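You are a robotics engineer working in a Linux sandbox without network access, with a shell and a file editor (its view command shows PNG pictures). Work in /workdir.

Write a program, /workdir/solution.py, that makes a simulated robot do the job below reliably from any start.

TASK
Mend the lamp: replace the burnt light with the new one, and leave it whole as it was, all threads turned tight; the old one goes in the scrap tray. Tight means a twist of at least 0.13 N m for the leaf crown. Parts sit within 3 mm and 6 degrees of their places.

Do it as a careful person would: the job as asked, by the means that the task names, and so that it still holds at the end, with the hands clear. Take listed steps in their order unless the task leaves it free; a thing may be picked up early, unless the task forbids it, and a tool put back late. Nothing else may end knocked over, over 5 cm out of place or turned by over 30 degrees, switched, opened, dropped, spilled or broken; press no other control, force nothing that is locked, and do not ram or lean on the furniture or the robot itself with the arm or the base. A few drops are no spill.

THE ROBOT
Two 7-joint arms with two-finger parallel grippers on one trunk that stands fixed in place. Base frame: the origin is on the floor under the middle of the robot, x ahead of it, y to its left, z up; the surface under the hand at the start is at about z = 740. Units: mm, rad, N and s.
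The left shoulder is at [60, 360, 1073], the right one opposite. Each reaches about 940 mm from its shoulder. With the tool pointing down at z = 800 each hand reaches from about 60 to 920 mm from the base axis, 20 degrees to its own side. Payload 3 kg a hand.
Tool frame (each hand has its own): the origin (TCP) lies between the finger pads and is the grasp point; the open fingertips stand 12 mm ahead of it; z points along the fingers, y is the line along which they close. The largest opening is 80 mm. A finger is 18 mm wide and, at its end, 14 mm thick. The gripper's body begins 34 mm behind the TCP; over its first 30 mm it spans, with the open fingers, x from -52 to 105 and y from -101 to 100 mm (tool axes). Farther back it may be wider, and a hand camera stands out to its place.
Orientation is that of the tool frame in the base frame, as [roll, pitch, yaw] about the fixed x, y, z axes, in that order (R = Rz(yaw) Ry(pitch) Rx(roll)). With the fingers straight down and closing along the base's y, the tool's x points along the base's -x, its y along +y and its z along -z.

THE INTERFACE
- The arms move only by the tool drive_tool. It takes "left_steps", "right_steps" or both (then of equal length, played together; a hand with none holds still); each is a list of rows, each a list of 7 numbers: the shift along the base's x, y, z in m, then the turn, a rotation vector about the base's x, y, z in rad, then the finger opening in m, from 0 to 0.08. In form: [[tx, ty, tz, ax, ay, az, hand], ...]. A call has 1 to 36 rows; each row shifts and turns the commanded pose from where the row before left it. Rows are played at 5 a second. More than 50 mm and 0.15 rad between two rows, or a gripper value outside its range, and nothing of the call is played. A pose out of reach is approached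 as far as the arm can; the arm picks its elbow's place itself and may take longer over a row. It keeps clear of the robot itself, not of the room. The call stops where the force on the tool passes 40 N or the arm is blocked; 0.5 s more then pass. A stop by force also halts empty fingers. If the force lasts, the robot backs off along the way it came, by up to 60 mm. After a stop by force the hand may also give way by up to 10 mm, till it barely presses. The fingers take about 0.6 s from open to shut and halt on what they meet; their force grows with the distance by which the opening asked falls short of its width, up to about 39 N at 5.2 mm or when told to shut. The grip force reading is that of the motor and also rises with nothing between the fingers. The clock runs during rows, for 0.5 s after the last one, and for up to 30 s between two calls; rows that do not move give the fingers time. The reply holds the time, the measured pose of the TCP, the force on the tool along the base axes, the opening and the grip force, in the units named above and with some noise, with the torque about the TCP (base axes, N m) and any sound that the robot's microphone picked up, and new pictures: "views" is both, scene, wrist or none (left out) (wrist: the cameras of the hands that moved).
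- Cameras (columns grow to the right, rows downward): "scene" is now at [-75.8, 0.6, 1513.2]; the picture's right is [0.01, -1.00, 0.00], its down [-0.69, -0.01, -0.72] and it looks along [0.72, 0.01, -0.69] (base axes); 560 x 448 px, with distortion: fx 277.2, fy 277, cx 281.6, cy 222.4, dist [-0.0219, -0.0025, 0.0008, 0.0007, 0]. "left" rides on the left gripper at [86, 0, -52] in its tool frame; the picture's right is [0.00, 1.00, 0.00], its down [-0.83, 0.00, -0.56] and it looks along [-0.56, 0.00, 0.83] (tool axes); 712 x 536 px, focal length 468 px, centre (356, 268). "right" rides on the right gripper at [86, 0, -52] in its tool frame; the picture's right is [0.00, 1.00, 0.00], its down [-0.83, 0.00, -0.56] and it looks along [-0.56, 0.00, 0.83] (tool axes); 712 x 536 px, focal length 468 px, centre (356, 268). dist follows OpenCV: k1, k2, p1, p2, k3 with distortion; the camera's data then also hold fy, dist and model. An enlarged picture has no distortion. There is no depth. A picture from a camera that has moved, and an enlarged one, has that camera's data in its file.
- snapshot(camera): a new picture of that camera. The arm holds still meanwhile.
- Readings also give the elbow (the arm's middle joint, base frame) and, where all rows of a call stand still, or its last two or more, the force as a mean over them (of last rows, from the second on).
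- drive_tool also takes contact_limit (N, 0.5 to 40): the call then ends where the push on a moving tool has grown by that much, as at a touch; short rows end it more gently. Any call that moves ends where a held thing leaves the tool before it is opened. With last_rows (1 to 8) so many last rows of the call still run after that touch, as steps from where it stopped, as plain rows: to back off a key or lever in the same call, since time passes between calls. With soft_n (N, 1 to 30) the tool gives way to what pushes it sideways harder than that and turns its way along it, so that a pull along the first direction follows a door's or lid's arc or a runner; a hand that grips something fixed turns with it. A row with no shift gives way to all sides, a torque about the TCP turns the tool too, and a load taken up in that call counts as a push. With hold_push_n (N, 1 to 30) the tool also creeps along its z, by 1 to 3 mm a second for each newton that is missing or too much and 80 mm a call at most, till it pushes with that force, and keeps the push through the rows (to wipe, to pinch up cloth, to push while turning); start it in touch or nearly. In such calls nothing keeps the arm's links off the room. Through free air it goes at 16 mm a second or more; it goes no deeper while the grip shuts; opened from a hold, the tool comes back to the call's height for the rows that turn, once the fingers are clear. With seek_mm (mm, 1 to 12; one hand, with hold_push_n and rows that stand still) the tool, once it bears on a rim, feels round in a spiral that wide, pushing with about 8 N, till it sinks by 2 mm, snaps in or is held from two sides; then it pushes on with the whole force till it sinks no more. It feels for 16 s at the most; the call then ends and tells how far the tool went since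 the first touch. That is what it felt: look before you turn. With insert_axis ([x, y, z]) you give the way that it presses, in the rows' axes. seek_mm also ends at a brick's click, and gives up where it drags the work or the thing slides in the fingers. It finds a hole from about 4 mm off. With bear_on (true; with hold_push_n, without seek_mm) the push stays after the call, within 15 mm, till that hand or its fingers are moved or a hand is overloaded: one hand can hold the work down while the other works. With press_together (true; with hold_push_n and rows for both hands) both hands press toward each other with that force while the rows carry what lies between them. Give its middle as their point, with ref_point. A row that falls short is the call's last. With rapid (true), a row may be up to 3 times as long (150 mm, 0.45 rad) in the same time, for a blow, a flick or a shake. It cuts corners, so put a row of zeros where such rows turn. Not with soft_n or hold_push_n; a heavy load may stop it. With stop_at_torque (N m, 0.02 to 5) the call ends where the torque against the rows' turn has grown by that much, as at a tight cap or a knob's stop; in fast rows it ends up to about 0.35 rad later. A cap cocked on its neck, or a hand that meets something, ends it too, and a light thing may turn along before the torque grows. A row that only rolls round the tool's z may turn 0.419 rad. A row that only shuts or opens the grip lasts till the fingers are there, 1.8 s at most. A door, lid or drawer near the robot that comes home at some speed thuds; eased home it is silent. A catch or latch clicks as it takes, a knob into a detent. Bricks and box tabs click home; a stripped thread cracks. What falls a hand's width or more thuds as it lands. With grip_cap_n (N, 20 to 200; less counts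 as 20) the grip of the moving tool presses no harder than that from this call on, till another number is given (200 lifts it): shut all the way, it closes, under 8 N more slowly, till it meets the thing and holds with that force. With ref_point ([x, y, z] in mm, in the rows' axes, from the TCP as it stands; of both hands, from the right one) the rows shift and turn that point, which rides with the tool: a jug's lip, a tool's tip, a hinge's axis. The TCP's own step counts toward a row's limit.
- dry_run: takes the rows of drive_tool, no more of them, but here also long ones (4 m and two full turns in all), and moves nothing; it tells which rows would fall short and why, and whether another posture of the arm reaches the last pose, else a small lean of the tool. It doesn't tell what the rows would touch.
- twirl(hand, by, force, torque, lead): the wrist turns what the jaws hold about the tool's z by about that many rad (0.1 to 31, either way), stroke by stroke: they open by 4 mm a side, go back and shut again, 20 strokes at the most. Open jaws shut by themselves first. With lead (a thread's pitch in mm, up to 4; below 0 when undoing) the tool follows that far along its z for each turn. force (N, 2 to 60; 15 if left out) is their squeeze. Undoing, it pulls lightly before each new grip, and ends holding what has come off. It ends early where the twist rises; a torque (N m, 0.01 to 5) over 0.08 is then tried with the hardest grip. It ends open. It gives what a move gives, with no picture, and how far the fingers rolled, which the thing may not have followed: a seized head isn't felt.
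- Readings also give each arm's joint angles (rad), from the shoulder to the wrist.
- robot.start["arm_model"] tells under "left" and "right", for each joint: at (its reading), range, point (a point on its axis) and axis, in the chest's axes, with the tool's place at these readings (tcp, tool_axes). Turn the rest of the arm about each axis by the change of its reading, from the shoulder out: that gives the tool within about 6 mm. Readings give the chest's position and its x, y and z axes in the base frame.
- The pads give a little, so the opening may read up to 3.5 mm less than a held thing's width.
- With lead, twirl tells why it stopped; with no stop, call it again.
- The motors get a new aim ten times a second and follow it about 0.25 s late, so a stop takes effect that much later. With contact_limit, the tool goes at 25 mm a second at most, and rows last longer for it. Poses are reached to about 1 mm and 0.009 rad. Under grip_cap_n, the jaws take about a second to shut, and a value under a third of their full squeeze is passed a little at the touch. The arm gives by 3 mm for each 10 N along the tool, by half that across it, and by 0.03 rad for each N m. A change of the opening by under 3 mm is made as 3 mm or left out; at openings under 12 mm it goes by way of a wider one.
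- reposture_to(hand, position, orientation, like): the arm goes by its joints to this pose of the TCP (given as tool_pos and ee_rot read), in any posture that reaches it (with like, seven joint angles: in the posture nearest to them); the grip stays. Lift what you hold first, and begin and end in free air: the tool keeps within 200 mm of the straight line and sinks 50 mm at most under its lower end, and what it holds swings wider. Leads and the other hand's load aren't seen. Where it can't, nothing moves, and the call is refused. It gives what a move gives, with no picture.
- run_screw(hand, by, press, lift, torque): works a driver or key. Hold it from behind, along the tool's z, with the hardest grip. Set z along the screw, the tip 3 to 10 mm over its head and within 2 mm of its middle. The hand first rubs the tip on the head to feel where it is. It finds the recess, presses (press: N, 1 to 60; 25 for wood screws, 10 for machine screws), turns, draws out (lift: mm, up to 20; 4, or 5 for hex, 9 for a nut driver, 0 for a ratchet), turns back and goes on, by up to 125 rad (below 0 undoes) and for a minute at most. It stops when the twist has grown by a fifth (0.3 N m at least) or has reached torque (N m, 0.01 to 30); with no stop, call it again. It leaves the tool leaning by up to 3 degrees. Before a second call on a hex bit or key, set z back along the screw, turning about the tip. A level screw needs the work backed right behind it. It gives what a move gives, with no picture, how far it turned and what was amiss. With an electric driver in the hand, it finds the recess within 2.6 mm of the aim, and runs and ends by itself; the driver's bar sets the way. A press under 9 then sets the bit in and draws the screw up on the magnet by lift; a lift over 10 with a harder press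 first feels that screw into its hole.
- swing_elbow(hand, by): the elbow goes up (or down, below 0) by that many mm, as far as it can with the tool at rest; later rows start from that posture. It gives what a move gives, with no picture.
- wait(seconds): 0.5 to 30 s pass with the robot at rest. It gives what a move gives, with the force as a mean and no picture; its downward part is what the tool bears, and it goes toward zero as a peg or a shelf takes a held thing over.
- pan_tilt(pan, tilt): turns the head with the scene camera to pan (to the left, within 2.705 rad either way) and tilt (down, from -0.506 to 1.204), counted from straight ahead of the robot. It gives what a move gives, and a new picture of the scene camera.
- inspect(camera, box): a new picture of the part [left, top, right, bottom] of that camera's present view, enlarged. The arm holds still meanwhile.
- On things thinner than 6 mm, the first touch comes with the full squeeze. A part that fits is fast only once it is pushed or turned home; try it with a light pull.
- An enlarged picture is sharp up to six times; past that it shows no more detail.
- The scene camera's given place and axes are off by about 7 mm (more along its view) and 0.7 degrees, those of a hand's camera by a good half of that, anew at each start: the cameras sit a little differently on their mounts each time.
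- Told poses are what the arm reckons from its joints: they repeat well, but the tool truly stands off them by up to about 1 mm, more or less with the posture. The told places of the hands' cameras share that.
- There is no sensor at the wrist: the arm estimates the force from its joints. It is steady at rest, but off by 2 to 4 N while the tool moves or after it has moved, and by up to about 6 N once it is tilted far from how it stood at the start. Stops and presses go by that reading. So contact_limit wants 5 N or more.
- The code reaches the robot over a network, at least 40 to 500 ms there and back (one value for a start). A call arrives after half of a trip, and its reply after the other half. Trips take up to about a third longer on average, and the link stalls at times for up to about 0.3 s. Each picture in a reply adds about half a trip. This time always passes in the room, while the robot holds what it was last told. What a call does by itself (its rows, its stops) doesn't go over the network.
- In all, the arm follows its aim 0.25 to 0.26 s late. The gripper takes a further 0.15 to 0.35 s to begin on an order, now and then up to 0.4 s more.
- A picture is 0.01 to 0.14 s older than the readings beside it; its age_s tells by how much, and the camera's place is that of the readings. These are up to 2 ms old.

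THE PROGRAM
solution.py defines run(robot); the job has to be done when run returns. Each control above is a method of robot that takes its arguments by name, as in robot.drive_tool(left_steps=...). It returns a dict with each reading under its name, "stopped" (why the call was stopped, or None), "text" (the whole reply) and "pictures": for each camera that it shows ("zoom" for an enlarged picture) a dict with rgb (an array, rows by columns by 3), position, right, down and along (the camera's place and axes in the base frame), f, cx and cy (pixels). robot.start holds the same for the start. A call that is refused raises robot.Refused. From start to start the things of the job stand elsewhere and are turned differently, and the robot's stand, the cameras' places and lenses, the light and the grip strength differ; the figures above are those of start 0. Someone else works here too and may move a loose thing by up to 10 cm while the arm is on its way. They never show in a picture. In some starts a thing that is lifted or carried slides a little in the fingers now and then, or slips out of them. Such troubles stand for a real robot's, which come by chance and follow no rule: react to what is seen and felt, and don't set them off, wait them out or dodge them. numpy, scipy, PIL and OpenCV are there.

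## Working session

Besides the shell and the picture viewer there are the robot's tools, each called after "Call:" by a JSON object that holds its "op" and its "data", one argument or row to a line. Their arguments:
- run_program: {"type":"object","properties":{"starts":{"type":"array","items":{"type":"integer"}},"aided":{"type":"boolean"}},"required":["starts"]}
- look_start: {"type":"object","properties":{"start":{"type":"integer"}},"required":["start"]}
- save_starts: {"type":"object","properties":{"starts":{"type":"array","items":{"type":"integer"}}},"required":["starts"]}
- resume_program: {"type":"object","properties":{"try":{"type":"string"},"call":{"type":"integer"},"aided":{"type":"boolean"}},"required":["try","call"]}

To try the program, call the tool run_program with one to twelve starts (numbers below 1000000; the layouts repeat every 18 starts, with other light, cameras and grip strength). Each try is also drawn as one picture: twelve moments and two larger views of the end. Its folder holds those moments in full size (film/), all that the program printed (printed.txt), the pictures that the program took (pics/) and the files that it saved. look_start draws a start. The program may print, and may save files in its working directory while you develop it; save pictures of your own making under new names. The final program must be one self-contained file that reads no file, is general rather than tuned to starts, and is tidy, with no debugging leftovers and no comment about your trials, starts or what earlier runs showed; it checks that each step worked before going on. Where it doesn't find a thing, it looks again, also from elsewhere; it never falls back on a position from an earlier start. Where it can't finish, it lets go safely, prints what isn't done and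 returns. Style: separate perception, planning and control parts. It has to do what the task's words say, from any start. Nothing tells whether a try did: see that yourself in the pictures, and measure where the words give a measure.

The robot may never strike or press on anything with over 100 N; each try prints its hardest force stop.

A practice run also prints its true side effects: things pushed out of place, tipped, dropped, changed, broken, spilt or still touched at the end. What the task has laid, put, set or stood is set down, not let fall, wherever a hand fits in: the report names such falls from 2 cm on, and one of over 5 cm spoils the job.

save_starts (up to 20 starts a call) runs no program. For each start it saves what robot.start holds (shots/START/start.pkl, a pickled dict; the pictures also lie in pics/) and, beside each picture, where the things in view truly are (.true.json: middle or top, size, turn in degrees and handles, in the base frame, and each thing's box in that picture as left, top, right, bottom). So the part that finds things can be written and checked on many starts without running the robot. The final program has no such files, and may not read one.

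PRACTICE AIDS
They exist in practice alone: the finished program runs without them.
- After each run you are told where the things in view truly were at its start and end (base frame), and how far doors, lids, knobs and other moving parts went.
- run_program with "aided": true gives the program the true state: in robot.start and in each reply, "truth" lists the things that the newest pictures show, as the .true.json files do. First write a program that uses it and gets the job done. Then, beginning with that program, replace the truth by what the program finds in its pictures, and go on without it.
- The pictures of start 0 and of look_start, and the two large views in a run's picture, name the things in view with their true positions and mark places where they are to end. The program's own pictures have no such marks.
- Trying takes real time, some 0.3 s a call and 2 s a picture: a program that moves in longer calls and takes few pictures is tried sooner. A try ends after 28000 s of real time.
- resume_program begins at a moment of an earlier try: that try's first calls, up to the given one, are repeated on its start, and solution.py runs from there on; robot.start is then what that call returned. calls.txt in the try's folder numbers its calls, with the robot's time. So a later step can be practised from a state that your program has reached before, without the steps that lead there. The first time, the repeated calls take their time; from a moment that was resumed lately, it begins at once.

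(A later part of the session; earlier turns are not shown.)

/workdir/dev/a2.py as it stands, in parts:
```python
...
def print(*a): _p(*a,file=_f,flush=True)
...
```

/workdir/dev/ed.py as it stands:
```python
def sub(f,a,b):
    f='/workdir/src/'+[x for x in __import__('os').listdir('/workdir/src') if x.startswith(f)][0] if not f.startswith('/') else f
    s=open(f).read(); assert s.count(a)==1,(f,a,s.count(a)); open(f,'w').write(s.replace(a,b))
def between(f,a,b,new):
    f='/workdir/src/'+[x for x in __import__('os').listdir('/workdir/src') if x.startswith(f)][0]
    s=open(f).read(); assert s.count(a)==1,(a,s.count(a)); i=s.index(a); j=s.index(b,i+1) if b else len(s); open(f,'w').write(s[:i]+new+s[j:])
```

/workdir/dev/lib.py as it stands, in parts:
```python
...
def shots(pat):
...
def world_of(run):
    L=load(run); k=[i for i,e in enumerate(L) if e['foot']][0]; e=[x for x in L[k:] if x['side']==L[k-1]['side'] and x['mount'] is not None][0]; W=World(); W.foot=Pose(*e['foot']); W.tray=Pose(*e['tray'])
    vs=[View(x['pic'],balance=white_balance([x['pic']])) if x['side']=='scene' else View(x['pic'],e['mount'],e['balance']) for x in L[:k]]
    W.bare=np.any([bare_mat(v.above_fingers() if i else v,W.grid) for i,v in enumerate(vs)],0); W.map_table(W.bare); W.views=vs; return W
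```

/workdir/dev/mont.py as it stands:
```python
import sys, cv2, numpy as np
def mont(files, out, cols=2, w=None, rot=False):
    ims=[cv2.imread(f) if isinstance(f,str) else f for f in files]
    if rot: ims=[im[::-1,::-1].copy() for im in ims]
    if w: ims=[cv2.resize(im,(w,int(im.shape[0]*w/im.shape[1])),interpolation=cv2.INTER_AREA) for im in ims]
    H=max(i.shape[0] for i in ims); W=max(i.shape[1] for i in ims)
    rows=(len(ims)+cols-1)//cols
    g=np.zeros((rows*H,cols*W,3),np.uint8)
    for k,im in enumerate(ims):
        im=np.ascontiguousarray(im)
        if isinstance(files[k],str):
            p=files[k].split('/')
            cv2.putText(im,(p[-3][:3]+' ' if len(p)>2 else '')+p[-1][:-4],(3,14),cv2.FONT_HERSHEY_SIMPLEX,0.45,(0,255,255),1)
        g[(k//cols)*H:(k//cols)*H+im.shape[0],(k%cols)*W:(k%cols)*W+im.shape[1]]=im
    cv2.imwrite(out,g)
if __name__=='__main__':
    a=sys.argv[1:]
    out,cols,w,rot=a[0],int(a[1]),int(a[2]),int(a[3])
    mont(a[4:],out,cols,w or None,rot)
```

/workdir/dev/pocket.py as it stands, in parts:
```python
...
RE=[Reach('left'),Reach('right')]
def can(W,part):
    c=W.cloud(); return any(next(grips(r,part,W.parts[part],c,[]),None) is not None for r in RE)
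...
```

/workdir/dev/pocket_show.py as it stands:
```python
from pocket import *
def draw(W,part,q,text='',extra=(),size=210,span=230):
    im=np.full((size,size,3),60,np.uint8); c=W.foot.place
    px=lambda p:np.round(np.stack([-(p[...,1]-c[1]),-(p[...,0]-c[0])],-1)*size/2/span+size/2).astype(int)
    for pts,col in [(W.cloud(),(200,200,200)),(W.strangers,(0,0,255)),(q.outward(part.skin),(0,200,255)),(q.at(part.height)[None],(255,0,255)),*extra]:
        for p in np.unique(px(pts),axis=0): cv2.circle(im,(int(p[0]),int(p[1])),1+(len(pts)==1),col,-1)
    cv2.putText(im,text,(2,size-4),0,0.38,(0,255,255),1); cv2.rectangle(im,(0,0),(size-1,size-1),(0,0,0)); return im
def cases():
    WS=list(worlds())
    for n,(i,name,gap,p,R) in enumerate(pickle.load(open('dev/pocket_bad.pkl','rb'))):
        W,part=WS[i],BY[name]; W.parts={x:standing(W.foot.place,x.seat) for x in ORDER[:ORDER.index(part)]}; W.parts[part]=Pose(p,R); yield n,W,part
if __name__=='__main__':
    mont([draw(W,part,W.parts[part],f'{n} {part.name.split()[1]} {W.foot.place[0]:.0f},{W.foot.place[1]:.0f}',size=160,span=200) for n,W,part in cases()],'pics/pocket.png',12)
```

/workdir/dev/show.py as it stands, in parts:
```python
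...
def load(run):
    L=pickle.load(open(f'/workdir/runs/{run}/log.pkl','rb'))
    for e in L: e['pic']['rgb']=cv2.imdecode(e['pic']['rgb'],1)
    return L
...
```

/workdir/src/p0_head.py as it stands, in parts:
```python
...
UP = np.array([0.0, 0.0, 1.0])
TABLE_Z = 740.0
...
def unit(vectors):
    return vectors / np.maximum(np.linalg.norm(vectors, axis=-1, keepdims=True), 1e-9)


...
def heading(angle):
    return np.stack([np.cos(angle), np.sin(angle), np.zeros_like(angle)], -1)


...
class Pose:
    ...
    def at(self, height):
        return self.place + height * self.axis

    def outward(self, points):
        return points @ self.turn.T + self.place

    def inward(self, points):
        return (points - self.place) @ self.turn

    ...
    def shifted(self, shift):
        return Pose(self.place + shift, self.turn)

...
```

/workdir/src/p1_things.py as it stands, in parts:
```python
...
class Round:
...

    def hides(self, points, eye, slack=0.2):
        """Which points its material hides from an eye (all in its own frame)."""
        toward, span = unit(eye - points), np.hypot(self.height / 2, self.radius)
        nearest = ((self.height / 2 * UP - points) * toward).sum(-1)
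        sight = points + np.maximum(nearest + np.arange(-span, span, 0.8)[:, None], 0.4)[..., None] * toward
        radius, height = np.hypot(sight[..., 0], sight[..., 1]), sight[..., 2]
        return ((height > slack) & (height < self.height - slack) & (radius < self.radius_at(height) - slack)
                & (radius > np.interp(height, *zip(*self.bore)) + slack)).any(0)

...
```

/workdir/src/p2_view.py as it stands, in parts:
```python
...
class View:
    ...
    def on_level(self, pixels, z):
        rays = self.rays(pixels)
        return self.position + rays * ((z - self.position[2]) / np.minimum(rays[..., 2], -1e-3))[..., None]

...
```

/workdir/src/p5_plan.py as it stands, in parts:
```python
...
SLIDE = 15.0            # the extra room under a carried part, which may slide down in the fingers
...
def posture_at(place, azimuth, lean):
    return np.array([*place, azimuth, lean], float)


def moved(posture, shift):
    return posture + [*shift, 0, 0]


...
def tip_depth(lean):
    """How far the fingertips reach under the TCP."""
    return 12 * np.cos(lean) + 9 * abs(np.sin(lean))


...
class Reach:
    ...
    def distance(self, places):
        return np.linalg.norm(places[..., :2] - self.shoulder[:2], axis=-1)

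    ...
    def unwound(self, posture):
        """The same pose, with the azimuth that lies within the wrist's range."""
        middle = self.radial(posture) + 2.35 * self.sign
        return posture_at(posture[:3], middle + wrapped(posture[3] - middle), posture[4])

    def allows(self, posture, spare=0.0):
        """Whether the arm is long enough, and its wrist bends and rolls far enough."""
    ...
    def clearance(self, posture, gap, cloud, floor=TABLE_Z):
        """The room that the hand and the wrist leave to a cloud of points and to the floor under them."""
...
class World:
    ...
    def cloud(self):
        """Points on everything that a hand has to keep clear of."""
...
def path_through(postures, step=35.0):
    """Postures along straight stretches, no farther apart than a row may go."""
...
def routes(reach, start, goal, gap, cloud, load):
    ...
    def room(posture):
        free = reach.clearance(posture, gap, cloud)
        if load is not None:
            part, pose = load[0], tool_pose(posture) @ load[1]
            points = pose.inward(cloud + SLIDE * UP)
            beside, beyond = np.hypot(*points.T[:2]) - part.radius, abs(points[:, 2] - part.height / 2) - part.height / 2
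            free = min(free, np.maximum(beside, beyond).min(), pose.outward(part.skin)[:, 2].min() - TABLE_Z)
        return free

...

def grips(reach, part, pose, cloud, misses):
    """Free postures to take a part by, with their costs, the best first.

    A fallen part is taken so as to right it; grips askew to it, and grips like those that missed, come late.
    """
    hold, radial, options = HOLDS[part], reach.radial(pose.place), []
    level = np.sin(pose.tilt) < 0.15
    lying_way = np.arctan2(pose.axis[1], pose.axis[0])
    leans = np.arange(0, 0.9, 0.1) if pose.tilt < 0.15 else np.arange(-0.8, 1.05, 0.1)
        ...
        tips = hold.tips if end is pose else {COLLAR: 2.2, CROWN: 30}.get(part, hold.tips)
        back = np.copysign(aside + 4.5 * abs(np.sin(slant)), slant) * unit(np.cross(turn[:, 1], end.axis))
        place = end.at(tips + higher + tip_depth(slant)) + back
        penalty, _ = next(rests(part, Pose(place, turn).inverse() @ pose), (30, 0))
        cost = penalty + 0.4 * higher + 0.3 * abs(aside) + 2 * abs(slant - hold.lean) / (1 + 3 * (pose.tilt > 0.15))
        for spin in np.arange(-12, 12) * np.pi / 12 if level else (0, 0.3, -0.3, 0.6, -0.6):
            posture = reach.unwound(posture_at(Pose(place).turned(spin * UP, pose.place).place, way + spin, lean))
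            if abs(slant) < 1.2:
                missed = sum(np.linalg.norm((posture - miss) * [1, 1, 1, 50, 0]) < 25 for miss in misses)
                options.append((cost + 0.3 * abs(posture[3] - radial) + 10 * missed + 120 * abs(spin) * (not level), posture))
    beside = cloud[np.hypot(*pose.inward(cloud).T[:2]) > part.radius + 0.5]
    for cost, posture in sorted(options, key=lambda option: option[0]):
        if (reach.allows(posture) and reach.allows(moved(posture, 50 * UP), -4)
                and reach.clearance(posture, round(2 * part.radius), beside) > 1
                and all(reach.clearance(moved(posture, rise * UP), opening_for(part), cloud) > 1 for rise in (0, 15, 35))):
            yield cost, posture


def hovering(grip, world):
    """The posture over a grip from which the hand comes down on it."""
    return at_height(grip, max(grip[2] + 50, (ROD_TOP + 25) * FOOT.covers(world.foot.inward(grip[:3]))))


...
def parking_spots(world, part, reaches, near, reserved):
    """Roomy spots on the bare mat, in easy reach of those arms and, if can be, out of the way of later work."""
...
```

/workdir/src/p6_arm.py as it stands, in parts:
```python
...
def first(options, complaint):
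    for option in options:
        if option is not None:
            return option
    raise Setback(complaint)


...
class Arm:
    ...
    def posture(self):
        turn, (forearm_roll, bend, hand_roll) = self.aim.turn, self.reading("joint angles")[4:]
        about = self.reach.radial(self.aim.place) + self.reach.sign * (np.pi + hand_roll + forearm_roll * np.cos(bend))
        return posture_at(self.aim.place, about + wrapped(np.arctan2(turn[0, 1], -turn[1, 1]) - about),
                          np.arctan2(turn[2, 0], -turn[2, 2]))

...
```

View /workdir/pics/pocket.png

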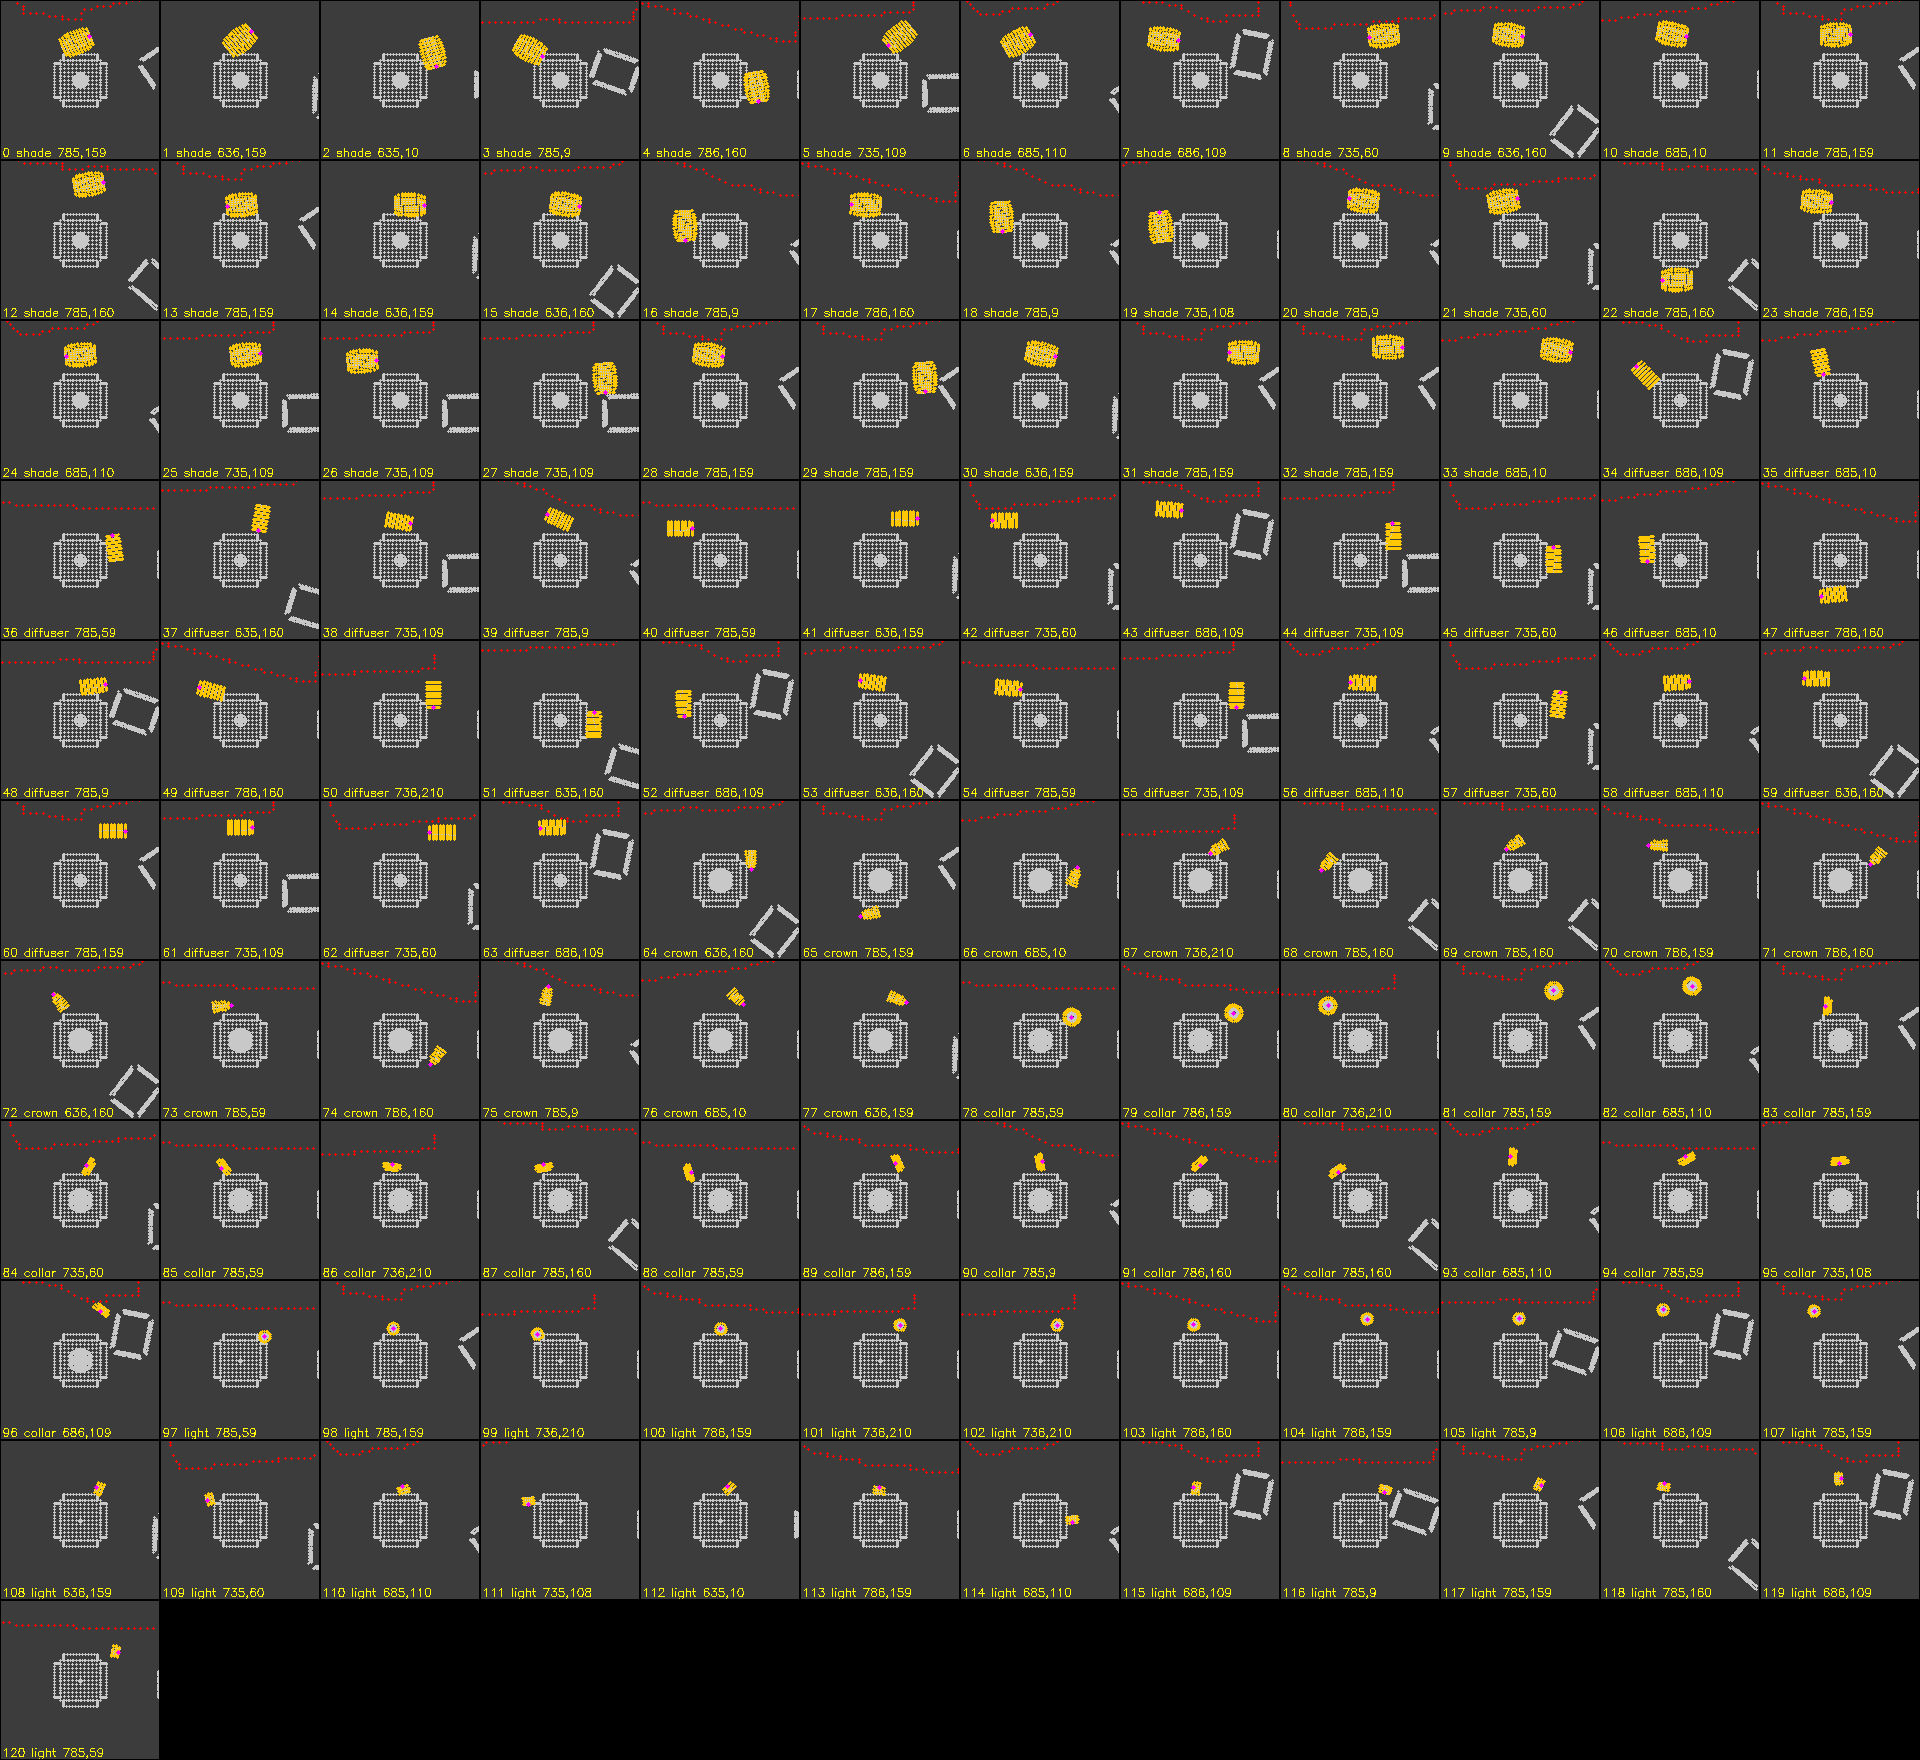

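```bash
cd /workdir; cat > dev/e9.py <<'EOF'
from ed import *
sub('p1','''    def hides(self, points, eye, slack=0.2):''','''    def distance(self, points):
        """About how far points (in its own frame) are outside it."""
        beside = np.hypot(points[..., 0], points[..., 1]) - self.radius
        return np.maximum(beside, abs(points[..., 2] - self.height / 2) - self.height / 2)

    def hides(self, points, eye, slack=0.2):''')
sub('p5','''            points = pose.inward(cloud + SLIDE * UP)
            beside, beyond = np.hypot(*points.T[:2]) - part.radius, abs(points[:, 2] - part.height / 2) - part.height / 2
            free = min(free, np.maximum(beside, beyond).min(), pose.outward(part.skin)[:, 2].min() - TABLE_Z)
''','''            free = min(free, part.distance(pose.inward(cloud + SLIDE * UP)).min(), pose.outward(part.skin)[:, 2].min() - TABLE_Z)
''')
sub('p5','''def grips(reach, part, pose, cloud, misses):''','''def repeats(posture, misses):
    """How many of the postures that missed were like this one."""
    return sum(np.linalg.norm((posture - miss) * [1, 1, 1, 50, 0]) < 25 for miss in misses)


def grips(reach, part, pose, cloud, misses):''')
sub('p5','''                missed = sum(np.linalg.norm((posture - miss) * [1, 1, 1, 50, 0]) < 25 for miss in misses)
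                options.append((cost + 0.3 * abs(posture[3] - radial) + 10 * missed + 120 * abs(spin) * (not level), posture))
''','''                askew = 0.3 * abs(posture[3] - radial) + 120 * abs(spin) * (not level)
                options.append((cost + askew + 10 * repeats(posture, misses), posture))
''')
sub('p5','''def hovering(grip, world):''','''def sweeps(reach, part, pose, cloud, spots, misses):
    """Free strokes by which the flat of a finger shoves a part toward one of the spots: (cost, gap, start, end), the best first.

    A lying part is best shoved lengthwise, so that it doesn't roll.
    """
    middle, skin, options = pose.at(part.height / 2), pose.outward(part.skin), []
    others = cloud[(abs(cloud[:, None] - pose.outward(part.skin * [[[0.5, 0.5, 1]], [[1, 1, 1]]]).reshape(-1, 3)).sum(2) > 1e-6).all(1)]
    lengths = np.arange(0, 130, 10)
    for way in np.arange(48) * np.pi / 24:
        push = heading(way)
        rooms = part.distance(pose.inward(others - lengths[:, None, None] * push)).min(1)
        for length in lengths[np.minimum.accumulate(rooms) > min(rooms[0] - 1, 2)][2:]:
            cost = np.linalg.norm((spots - middle - length * push)[:, :2], axis=1).min() + 30 * abs(np.cross(push, pose.axis)[2])
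            for side, lean, (gap, face), tips in itertools.product((-1, 1), np.arange(0, 0.9, 0.2), ((80, -40), (80, 56), (0, 16)), (4, 17)):
                azimuth = way + side * np.pi / 2
                place = middle + (((skin - middle) @ push).min() - 4 - face) * push - 6 * np.sin(lean) * heading(azimuth)
                start = reach.unwound(posture_at((*place[:2], skin[:, 2].min() + tips + tip_depth(lean)), azimuth, lean))
                if tips < np.ptp(skin[:, 2]) - 6:
                    options.append((cost + 0.3 * tips + 40 * repeats(start, misses), gap, start, moved(start, length * push)))
    for cost, gap, start, end in sorted(options, key=lambda option: option[0]):
        if (reach.allows(start) and reach.allows(end) and reach.allows(moved(start, 50 * UP), -4)
                and all(reach.clearance(moved(start, rise * UP), gap, cloud) > 1 for rise in (0, 15, 35))
                and all(reach.clearance(posture, gap, others) > 1 for posture in path_through([start, end, moved(end, 50 * UP)], 12))):
            yield cost, gap, start, end


def hovering(grip, world):''')
EOF
cd dev; python e9.py; cat > t_sweep.py <<'EOF'
from pocket_show import *
k=int(sys.argv[1]); out=[]
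for n,W,part in cases():
    if n%4!=k: continue
    t0=time.time(); log=[]; ok=False; q0=W.parts[part]; trail=[]
    for it in range(4):
        q=W.parts.pop(part); spots=parking_spots(W,part,RE[:1],q.place,[]); W.parts[part]=q; c=W.cloud()
        opts=[(o[0],i,*o[1:]) for i,r in enumerate(RE) for o in itertools.islice(sweeps(r,part,q,c,spots,[]),1)]
        if not opts: log.append('none'); break
        _,i,gap,s,e=min(opts,key=lambda o:o[0]); W.parts[part]=q.shifted((e-s)[:3]-4*unit((e-s)[:3])); log.append(f'{"LR"[i]} g{gap} l{s[4]:.1f} {(e-s)[:2].round()}')
        if can(W,part): ok=True; break
    print(n,part.name.split()[1],W.foot.place[:2].round(),(q0.at(part.height/2)-W.foot.place)[:2].round(),'OK' if ok else 'FAIL',log,f'{time.time()-t0:.0f}s',flush=True)
EOF
(timeout 560 python t_sweep.py 0 > /tmp/s0.txt 2>&1 & timeout 560 python t_sweep.py 2 > /tmp/s2.txt 2>&1; wait); sort -n /tmp/s0.txt /tmp/s2.txt | cut -c1-200
```

```text
0 shade [785. 159.] [95. 10.] FAIL ['L g80 l0.4 [ 5. 40.]', 'none'] 11s
2 shade [635.  10.] [ 69. -80.] OK ['R g80 l0.0 [48. 13.]'] 4s
4 shade [786. 160.] [-16. -91.] OK ['L g80 l0.2 [-119.  -16.]'] 2s
6 shade [685. 110.] [96. 56.] OK ['L g80 l0.4 [-60. 104.]'] 4s
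8 shade [735.  60.] [112. -58.] FAIL ['none'] 5s
10 shade [685.  10.] [116.  21.] FAIL ['R g80 l0.8 [-13.  48.]', 'L g80 l0.0 [ -5. -19.]', 'L g80 l0.6 [ 4. 30.]', 'L g80 l0.0 [ -3. -20.]'] 40s
12 shade [785. 160.] [140. -21.] FAIL ['none'] 3s
14 shade [636. 159.] [ 89. -24.] OK ['L g80 l0.0 [  0. 120.]'] 5s
16 shade [785.   9.] [37. 89.] OK ['L g80 l0.2 [-67.  87.]'] 4s
18 shade [785.   9.] [59. 98.] OK ['L g80 l0.4 [-73.  95.]'] 3s
20 shade [785.   9.] [100.  -7.] FAIL ['none'] 2s
22 shade [785. 160.] [-99.   9.] OK ['L g80 l0.8 [-46. 111.]'] 4s
24 shade [685. 110.] [114.   0.] OK ['L g80 l0.8 [-20.  35.]', 'L g80 l0.4 [ 0. 30.]', 'L g80 l0.0 [-16. 119.]'] 21s
26 shade [735. 109.] [98. 95.] OK ['L g80 l0.8 [-12.  89.]', 'L g0 l0.8 [-60. 104.]'] 11s
28 shade [785. 159.] [114.  30.] FAIL ['L g80 l0.8 [  5. -19.]', 'none'] 9s
30 shade [636. 159.] [116.  -2.] OK ['L g80 l0.4 [ 16. 119.]', 'L g80 l0.2 [-85.  85.]'] 11s
32 shade [785. 159.] [133. -69.] FAIL ['none'] 3s
34 diffuser [686. 109.] [64. 88.] OK ['L g80 l0.0 [  0. 110.]'] 4s
36 diffuser [785.  59.] [ 32. -84.] OK ['R g80 l0.2 [20.  3.]', 'L g80 l0.4 [-85. -85.]'] 8s
38 diffuser [735. 109.] [97.  4.] OK ['L g80 l0.4 [16. 58.]', 'L g80 l0.8 [ 4. 30.]', 'L g80 l0.8 [-13.  99.]', 'L g80 l0.8 [-85.  85.]'] 21s
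40 diffuser [785.  59.] [ 79. 101.] OK ['L g80 l0.6 [-73.  95.]'] 3s
42 diffuser [735.  60.] [100.  91.] FAIL ['L g80 l0.8 [  3. -20.]', 'L g80 l0.8 [  3. -20.]', 'L g80 l0.8 [  5. -19.]', 'L g80 l0.8 [  5. -19.]'] 23s
44 diffuser [735. 109.] [ 61. -82.] OK ['R g80 l0.8 [-59.  -8.]', 'L g80 l0.4 [-120.    0.]'] 5s
46 diffuser [685.  10.] [28. 83.] OK ['L g80 l0.0 [-104.   60.]'] 3s
48 diffuser [785.   9.] [ 86. -33.] FAIL ['R g80 l0.4 [15. 37.]', 'R g80 l0.8 [ 0. 20.]', 'L g80 l0.8 [  3. -20.]', 'R g80 l0.8 [ 0. 20.]'] 13s
50 diffuser [736. 210.] [ 63. -82.] OK ['L g80 l0.2 [-30. -52.]'] 5s
52 diffuser [686. 109.] [41. 92.] OK ['L g80 l0.0 [-67.  87.]'] 2s
54 diffuser [785.  59.] [81. 80.] FAIL ['L g80 l0.2 [ 12. -16.]', 'L g0 l0.8 [ -3. -20.]', 'L g80 l0.8 [  0. -20.]', 'L g80 l0.8 [  0. -20.]'] 17s
56 diffuser [685. 110.] [94. -5.] OK ['L g80 l0.4 [  0. 120.]'] 3s
58 diffuser [685. 110.] [95.  8.] OK ['L g80 l0.4 [-16. 119.]'] 2s
60 diffuser [785. 159.] [124. -81.] FAIL ['L g0 l0.8 [11. 28.]', 'none'] 8s
62 diffuser [735.  60.] [ 119. -104.] FAIL ['R g80 l0.8 [ 7. 50.]', 'none'] 9s
64 crown [636. 160.] [ 50. -76.] OK ['L g80 l0.0 [-50. -87.]'] 3s
66 crown [685.  10.] [ 11. -85.] OK ['L g80 l0.2 [-111.  -46.]'] 3s
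68 crown [785. 160.] [43. 83.] OK ['L g80 l0.0 [-73.  95.]'] 3s
70 crown [786. 159.] [88. 58.] FAIL ['L g80 l0.8 [ -3. -20.]', 'L g80 l0.4 [  5. -19.]', 'L g80 l0.2 [ 10. -17.]', 'none'] 32s
72 crown [636. 160.] [98. 54.] OK ['L g80 l0.4 [-46. 111.]'] 6s
74 crown [786. 160.] [-41. -89.] OK ['L g80 l0.4 [-106.   28.]'] 2s
76 crown [685.  10.] [105. -42.] OK ['L g80 l0.2 [-67. -87.]'] 3s
78 collar [785.  59.] [ 59. -79.] FAIL ['R g80 l0.6 [ 0. 20.]', 'R g80 l0.8 [-8. 18.]', 'none'] 28s
80 collar [736. 210.] [87. 81.] FAIL ['L g80 l0.6 [ 10. -17.]', 'none'] 16s
82 collar [685. 110.] [136. -29.] OK ['R g80 l0.8 [-16.  58.]'] 5s
84 collar [735.  60.] [ 83. -22.] FAIL ['none'] 10s
86 collar [736. 210.] [83. 22.] FAIL ['L g80 l0.0 [  8. -18.]', 'none'] 22s
88 collar [785.  59.] [69. 79.] OK ['L g80 l0.4 [-73.  95.]'] 3s
90 collar [785.   9.] [95.  2.] FAIL ['none'] 3s
92 collar [785. 160.] [75. 58.] OK ['L g80 l0.2 [-60. 104.]'] 3s
94 collar [785.  59.] [103. -16.] FAIL ['none'] 3s
96 collar [686. 109.] [127. -53.] FAIL ['none'] 9s
98 light [785. 159.] [80. 18.] FAIL ['L g80 l0.6 [  0. -20.]', 'L g80 l0.4 [ 0. 20.]', 'L g80 l0.6 [  0. -20.]', 'L g80 l0.4 [ 0. 20.]'] 15s
100 light [786. 159.] [79. -1.] FAIL ['none'] 4s
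102 light [736. 210.] [ 89. -42.] FAIL ['L g80 l0.2 [11. 28.]', 'none'] 9s
104 light [786. 159.] [104. -16.] FAIL ['none'] 3s
106 light [686. 109.] [127.  43.] OK ['L g80 l0.6 [  0. 120.]'] 3s
108 light [636. 159.] [ 79. -47.] OK ['L g80 l0.0 [-12. -89.]'] 3s
110 light [685. 110.] [77. -8.] OK ['L g80 l0.2 [  0. 120.]'] 2s
112 light [635.  10.] [ 80. -22.] OK ['L g80 l0.0 [ 16. 119.]'] 2s
114 light [685. 110.] [  2. -80.] OK ['L g80 l0.0 [-116.  -31.]'] 2s
116 light [785.   9.] [ 77. -62.] FAIL ['R g80 l0.8 [20.  3.]', 'R g80 l0.8 [-5. 40.]', 'none'] 12s
118 light [785. 160.] [84. 42.] OK ['L g80 l0.2 [-73.  95.]'] 3s
120 light [785.  59.] [ 73. -88.] OK ['L g80 l0.6 [-30. -40.]'] 4s
```

```bash
cd /workdir; ls shots | head -30 | tr '\n' ' '; python - <<'EOF'
import json,glob
names=set()
for f in glob.glob('shots/*/pics/*.true.json'):
    j=json.load(open(f)); j=j if isinstance(j,list) else j.get('things',j)
    for t in j: names.add(t['name'])
print(names)
EOF
ls runs/053_start337/pics | head -24 | tr '\n' ' '; python dev/mont.py pics/card.png 3 620 0 $(ls runs/053_start337/pics/*.png | head -10 | tail -7)
```

```text
0 1 10 11 12 13 14 15 16 17 2 3 4 5 6 7 8 9 {'marble lamp foot', 'brass collar', 'leaf crown', 'pineapple lamp leaflet', 'citrine shade', 'scrap tray', 'new light'}
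000_left.json 000_left.png 000_right.json 000_right.png 000_scene.json 000_scene.png 006_scene.json 006_scene.png 009_left.json 009_left.png 013_left.json 013_left.png 017_left.json 017_left.png 020_left.json 020_left.png 024_left.json 024_left.png 028_left.json 028_left.png 031_left.json 031_left.png 035_left.json 035_left.png 
```

```bash
cd /workdir; python - <<'EOF'
import json,glob
for s in range(18):
  d={}
  for f in glob.glob(f'shots/{s}/pics/*.true.json'):
    j=json.load(open(f)); j=j if isinstance(j,list) else j.get('things',j)
    for t in j: d[t['name']]=t
  t=d.get('pineapple lamp leaflet'); print(s,d.get('leaf crown',{}).get('centre'),t)
EOF
```

```text
0 [735.0, 210.0, 871.0] None
1 [635.0, 10.0, 871.0] None
2 [685.0, 110.0, 871.0] None
3 [785.0, 10.0, 871.0] None
4 [785.0, 160.0, 871.0] None
5 [735.0, 110.0, 871.0] None
6 [635.0, 160.0, 871.0] None
7 [685.0, 10.0, 871.0] None
8 [635.0, 160.0, 871.0] {'name': 'pineapple lamp leaflet', 'centre': [941.0, 173.0, 873.0], 'size': [420.0, 193.0, 265.0], 'yaw': -96.0, 'tilt': 0, 'foot_top_z': [740.0, 1005.0], 'box': [0, 332, 407, 536]}
9 [735.0, 110.0, 871.0] None
10 [785.0, 160.0, 871.0] None
11 [785.0, 10.0, 871.0] None
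12 [735.0, 60.0, 871.0] None
13 [635.0, 160.0, 871.0] None
14 [785.0, 60.0, 871.0] None
15 [785.0, 160.0, 871.0] None
16 [785.0, 160.0, 871.0] None
17 [685.0, 110.0, 871.0] None
```

View /workdir/pics/card.png

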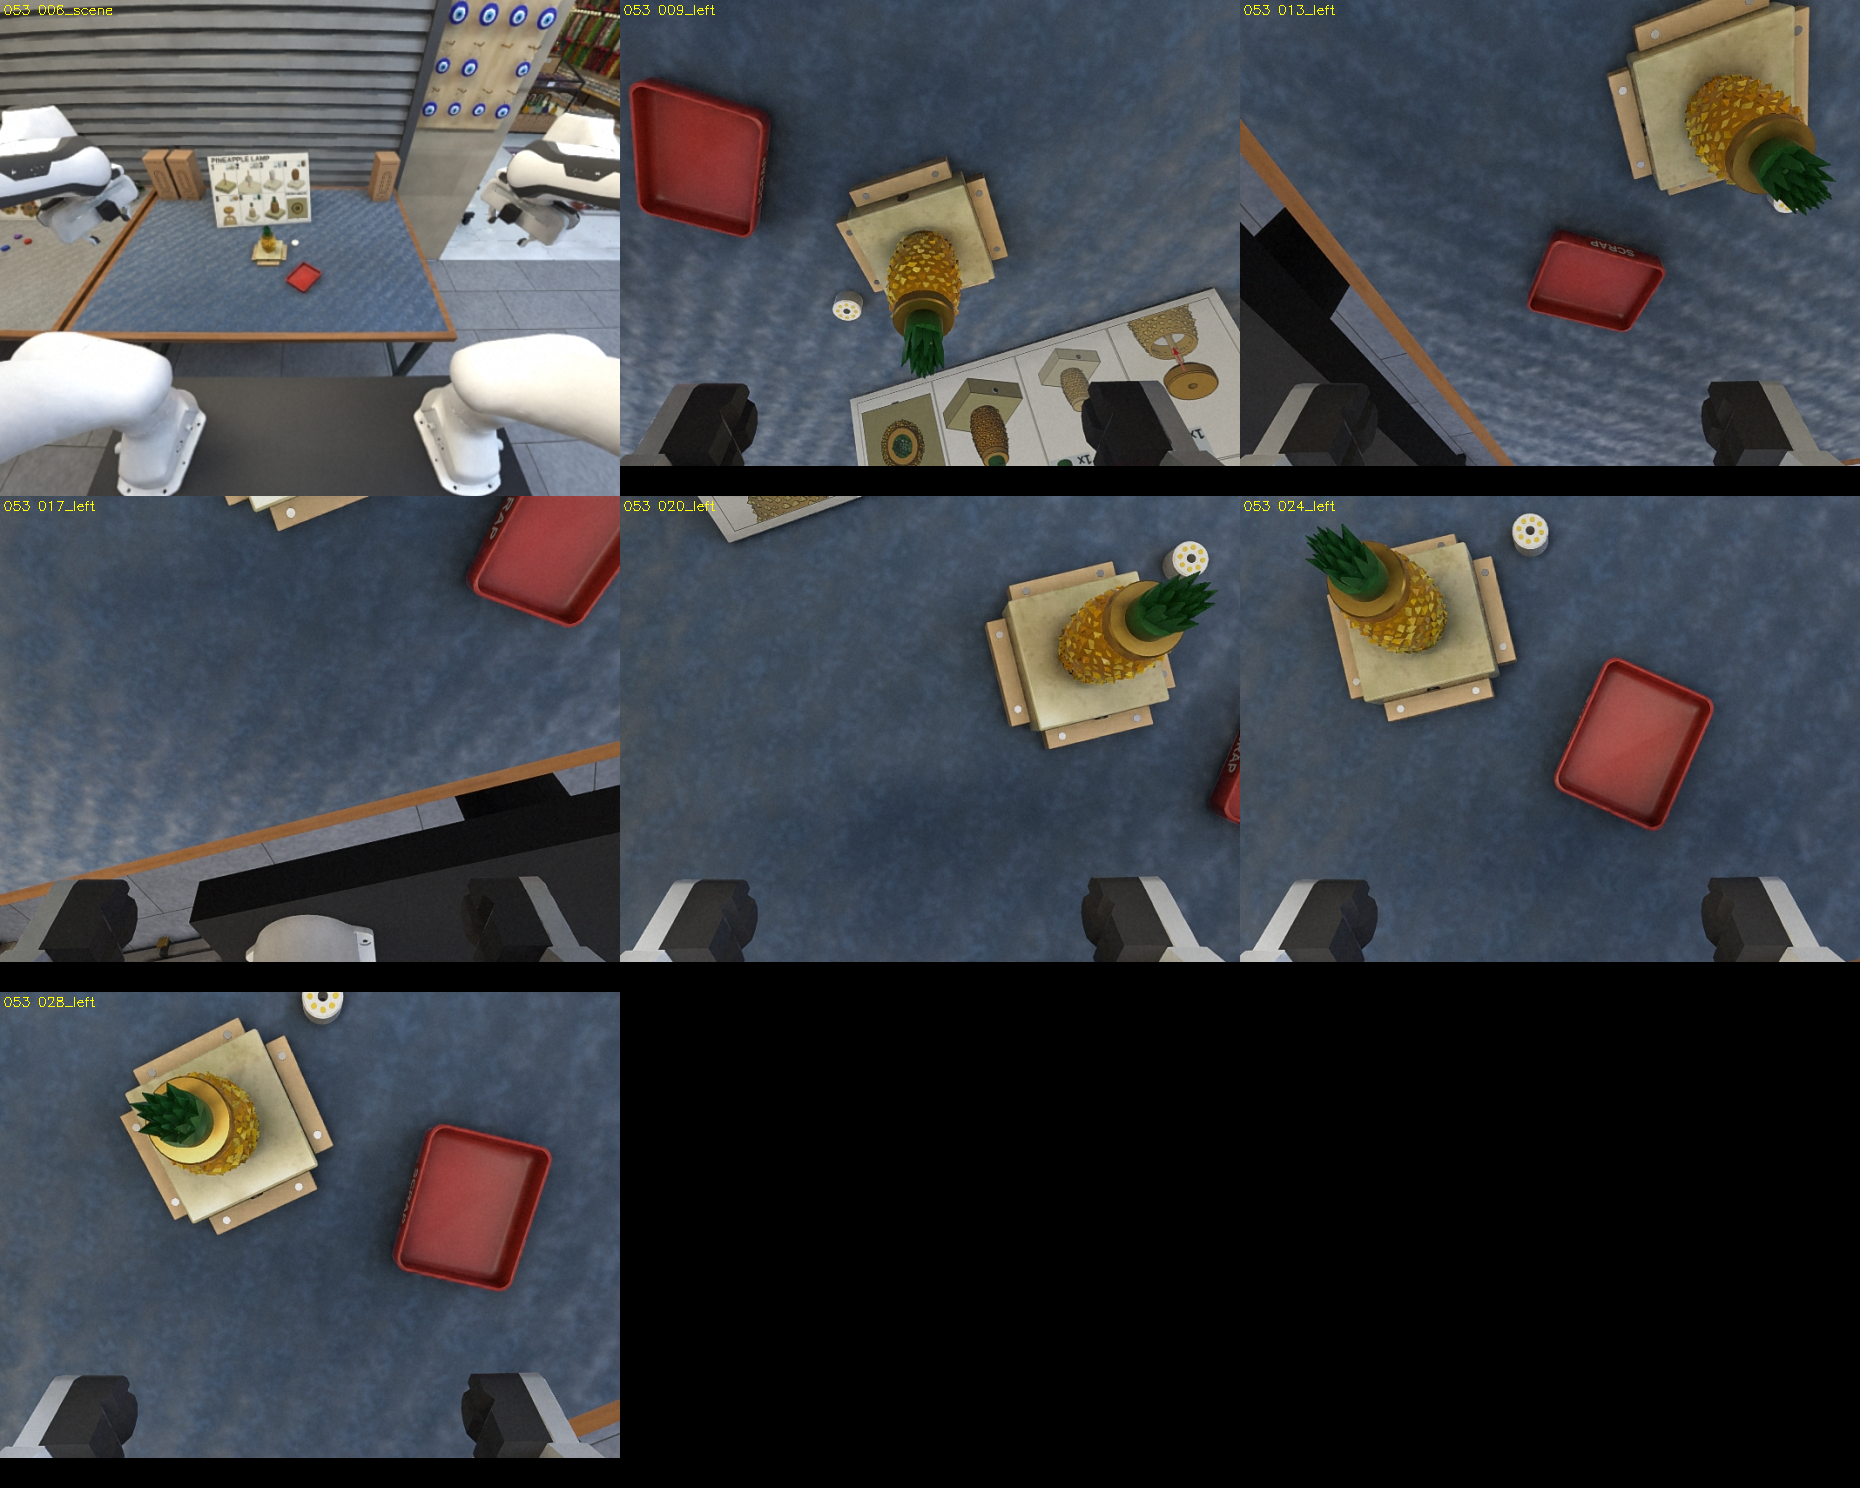

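```bash
cd /workdir; sed -n 1,75p src/p2_view.py; cat > dev/t_card.py <<'EOF'
from lib import *
sift=cv2.SIFT_create(3000); bf=cv2.BFMatcher()
for f in sorted(glob.glob('runs/050_start*/log.pkl')+glob.glob('runs/051_start32[2-7]/log.pkl')):
    run=f.split('/')[1]; E=list(shots(run)); foot=[e['foot'] for e in E if e['foot']][0].place; W=world_of(run)
    vs=W.views[1:]+[e['view'] for e in E]; F=[]
    for v in vs:
        g=cv2.cvtColor(v.rgb,cv2.COLOR_RGB2GRAY); k,d=sift.detectAndCompute(g,None); px=np.array([p.pt for p in k]); t=v.on_level(px,740); m=(t[:,0]>foot[0]+110)&(abs(t[:,1]-foot[1])<400)&(cv2.blur(g,(21,21))[px[:,1].astype(int),px[:,0].astype(int)]>100)
        if m.sum()>60: F.append((m.sum(),v,px[m],d[m]))
    F=sorted(F,key=lambda x:-x[0])[:14]; P=[]
    for a,b in itertools.combinations(F,2):
        eye=lambda v:v.pose.place
        if np.linalg.norm(eye(a[1])-eye(b[1]))<50: continue
        for m,n in bf.knnMatch(a[3],b[3],2):
            if m.distance<0.7*n.distance:
                r1=unit(a[1].on_level(a[2][m.queryIdx],740)-eye(a[1])); r2=unit(b[1].on_level(b[2][m.trainIdx],740)-eye(b[1]))
                s=np.linalg.lstsq(np.stack([r1,-r2],1),eye(b[1])-eye(a[1]),rcond=None)[0]; p,q=eye(a[1])+s[0]*r1,eye(b[1])+s[1]*r2
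                if np.linalg.norm(p-q)<1 and p[0]>foot[0]+70 and p[2]>750 and r1@r2<0.99: P.append(p)
    P=np.array(P); rng=np.random.default_rng(0); best=np.zeros(0,bool)
    if len(P)<20: print(run,'few'); continue
    for _ in range(400):
        s=P[rng.choice(len(P),3,replace=False)]; n=unit(np.cross(s[1]-s[0],s[2]-s[0])); m=abs((P-s[0])@n)<1.5
        if m.sum()>best.sum() and n@n>.5: best=m
    Q=P[best]; c=np.linalg.lstsq(np.c_[np.ones(len(Q)),Q[:,1]-foot[1],Q[:,2]-740],Q[:,0]-foot[0],rcond=None)[0]
    S=W.strangers[(W.strangers[:,2]==740)]; S=S[(abs(S[:,1]-foot[1])<120)&(S[:,0]>foot[0])]; off=S[:,0]-foot[0]-c[0]-c[1]*(S[:,1]-foot[1])
    print(run,foot[:2].round(),len(Q),'dx %.0f dy %.2f slope %.2f'%tuple(c),'zmax',Q[:,2].max().round(),'border - base',off.min().round(),off.max().round(),flush=True)
EOF
cd dev; timeout 570 python t_card.py
```

```text
# ======================================================================================
# Perception
# ======================================================================================

FINGERS_ROW = 380       # the hand's own fingers show below this row of its camera's picture
FINGERTIPS = np.array([[8.0, -45.0, 10.4], [8.0, 45.0, 10.4]])      # on their edges, in the open hand's frame


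def sample(image, pixels):
    """The image's values at a table of pixels."""
    if not pixels.size:
        return np.zeros(pixels.shape[:2] + image.shape[2:])
    return cv2.remap(image, np.nan_to_num(pixels).astype(np.float32), None, cv2.INTER_LINEAR,
                     borderMode=cv2.BORDER_REPLICATE)


class View:
    """A picture with its camera: where points of the room fall in it, and the other way round."""

    def __init__(self, picture, mount=np.zeros(6), balance=np.ones(3)):
        self.rgb, self.balance = picture["rgb"], balance
        self.told = Pose(np.array(picture["position"], float),
                         np.array([picture["right"], picture["down"], picture["along"]], float).T)
        self.position = self.told.outward(mount[:3])
        self.axes = turn_by(mount[3:]) @ self.told.turn.T
        self.focal = np.array([picture["f"], picture.get("fy", picture["f"])], float)
        self.centre = np.array([picture["cx"], picture["cy"]], float) - 0.5
        self.radial = np.asarray(picture.get("dist", (0, 0)), float)[:2]
        self.size = np.array(self.rgb.shape[1::-1])
        self.known = {}         # round things, with their poses, that may hide others
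        self.rough = False      # whether it shows no more than a silhouette

    def depth(self, points):
        return (points - self.position) @ self.axes[2]

    def project(self, points):
        local = (points - self.position) @ self.axes.T
        flat = local[..., :2] / np.maximum(local[..., 2:], 1.0)
        if self.radial.any():
            square = np.minimum((flat ** 2).sum(-1, keepdims=True), 3.0)
            flat = flat * (1 + self.radial[0] * square + self.radial[1] * square ** 2)
        return flat * self.focal + self.centre

    def rays(self, pixels):
        flat = bent = (np.asarray(pixels, float) - self.centre) / self.focal
        for _ in range(4 * bool(self.radial.any())):
            square = (flat ** 2).sum(-1, keepdims=True)
            flat = bent / (1 + self.radial[0] * square + self.radial[1] * square ** 2)
        return np.concatenate([flat, np.ones_like(flat[..., :1])], -1) @ self.axes

    def on_level(self, pixels, z):
        rays = self.rays(pixels)
        return self.position + rays * ((z - self.position[2]) / np.minimum(rays[..., 2], -1e-3))[..., None]

    def inside(self, pixels, margin=0):
        return ((pixels >= margin) & (pixels <= self.size - 1 - margin)).all(-1)

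    def colours(self, pixels):
        """The white-balanced colours at the pixels."""
        return sample(self.rgb, pixels) * self.balance.astype(np.float32)

    def shows(self, points, tint):
        """Which points of a table of points are seen in that tint."""
        pixels = self.project(points)
        return self.inside(pixels) & has_tint(self.colours(pixels), tint)

    def with_picture(self, rgb, rough=False):
        view = copy.copy(self)
        view.rgb, view.size, view.rough = rgb, np.array(rgb.shape[1::-1]), rough
        view.__dict__.pop("grain", None)
        return view

    def knowing(self, known):Traceback (most recent call last):
  File "/workdir/dev/t_card.py", line 12, in <module>
    if np.linalg.norm(eye(a[1])-eye(b[1]))<50: continue
                      ~~~^^^^^^
  File "/workdir/dev/t_card.py", line 11, in <lambda>
    eye=lambda v:v.pose.place
                 ^^^^^^
AttributeError: 'View' object has no attribute 'pose'
```

```bash
cd /workdir/dev; sed -i 's/v.pose.place/v.position/' t_card.py; timeout 570 python t_card.py
```

```text
050_start310 [786. 159.] 104 dx 167 dy 0.17 slope 0.58 zmax 829.0 border - base -37.0 -17.0
050_start311 [735. 108.] 165 dx 193 dy -0.13 slope 0.55 zmax 807.0 border - base 22.0 39.0
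050_start312 [635. 160.] 566 dx 172 dy -0.05 slope 0.58 zmax 851.0 border - base 6.0 16.0
050_start313 [685.  10.] 319 dx 169 dy -0.17 slope 0.58 zmax 849.0 border - base 2.0 15.0
050_start314 few
050_start315 [735. 109.] 283 dx 156 dy -0.08 slope 0.58 zmax 824.0 border - base 6.0 295.0
050_start316 [785. 160.] 271 dx 166 dy 0.12 slope 0.56 zmax 847.0 border - base 5.0 26.0
050_start317 [785.   9.] 797 dx 140 dy -0.04 slope 0.58 zmax 831.0 border - base 1.0 15.0
050_start318 [735.  60.] 1199 dx 130 dy -0.10 slope 0.59 zmax 816.0 border - base 8.0 16.0
050_start319 [636. 160.] 302 dx 177 dy -0.11 slope 0.59 zmax 849.0 border - base -6.0 15.0
050_start320 [785.  59.] 880 dx 123 dy 0.04 slope 0.58 zmax 853.0 border - base 6.0 14.0
050_start321 [785. 159.] 226 dx 185 dy -0.19 slope 0.57 zmax 807.0 border - base -33.0 5.0
051_start322 [786. 160.] 161 dx 129 dy 0.29 slope 0.59 zmax 855.0 border - base 6.0 16.0
051_start323 few
051_start324 [736. 210.] 123 dx 118 dy -0.09 slope 0.58 zmax 828.0 border - base -0.0 334.0
051_start325 [635.  10.] 464 dx 228 dy 0.03 slope 0.58 zmax 815.0 border - base -8.0 16.0
051_start326 [685. 110.] 364 dx 193 dy -0.37 slope 0.65 zmax 820.0 border - base -18.0 16.0
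051_start327 [785.   9.] 97 dx 159 dy 0.22 slope 0.59 zmax 837.0 border - base -16.0 13.0
```

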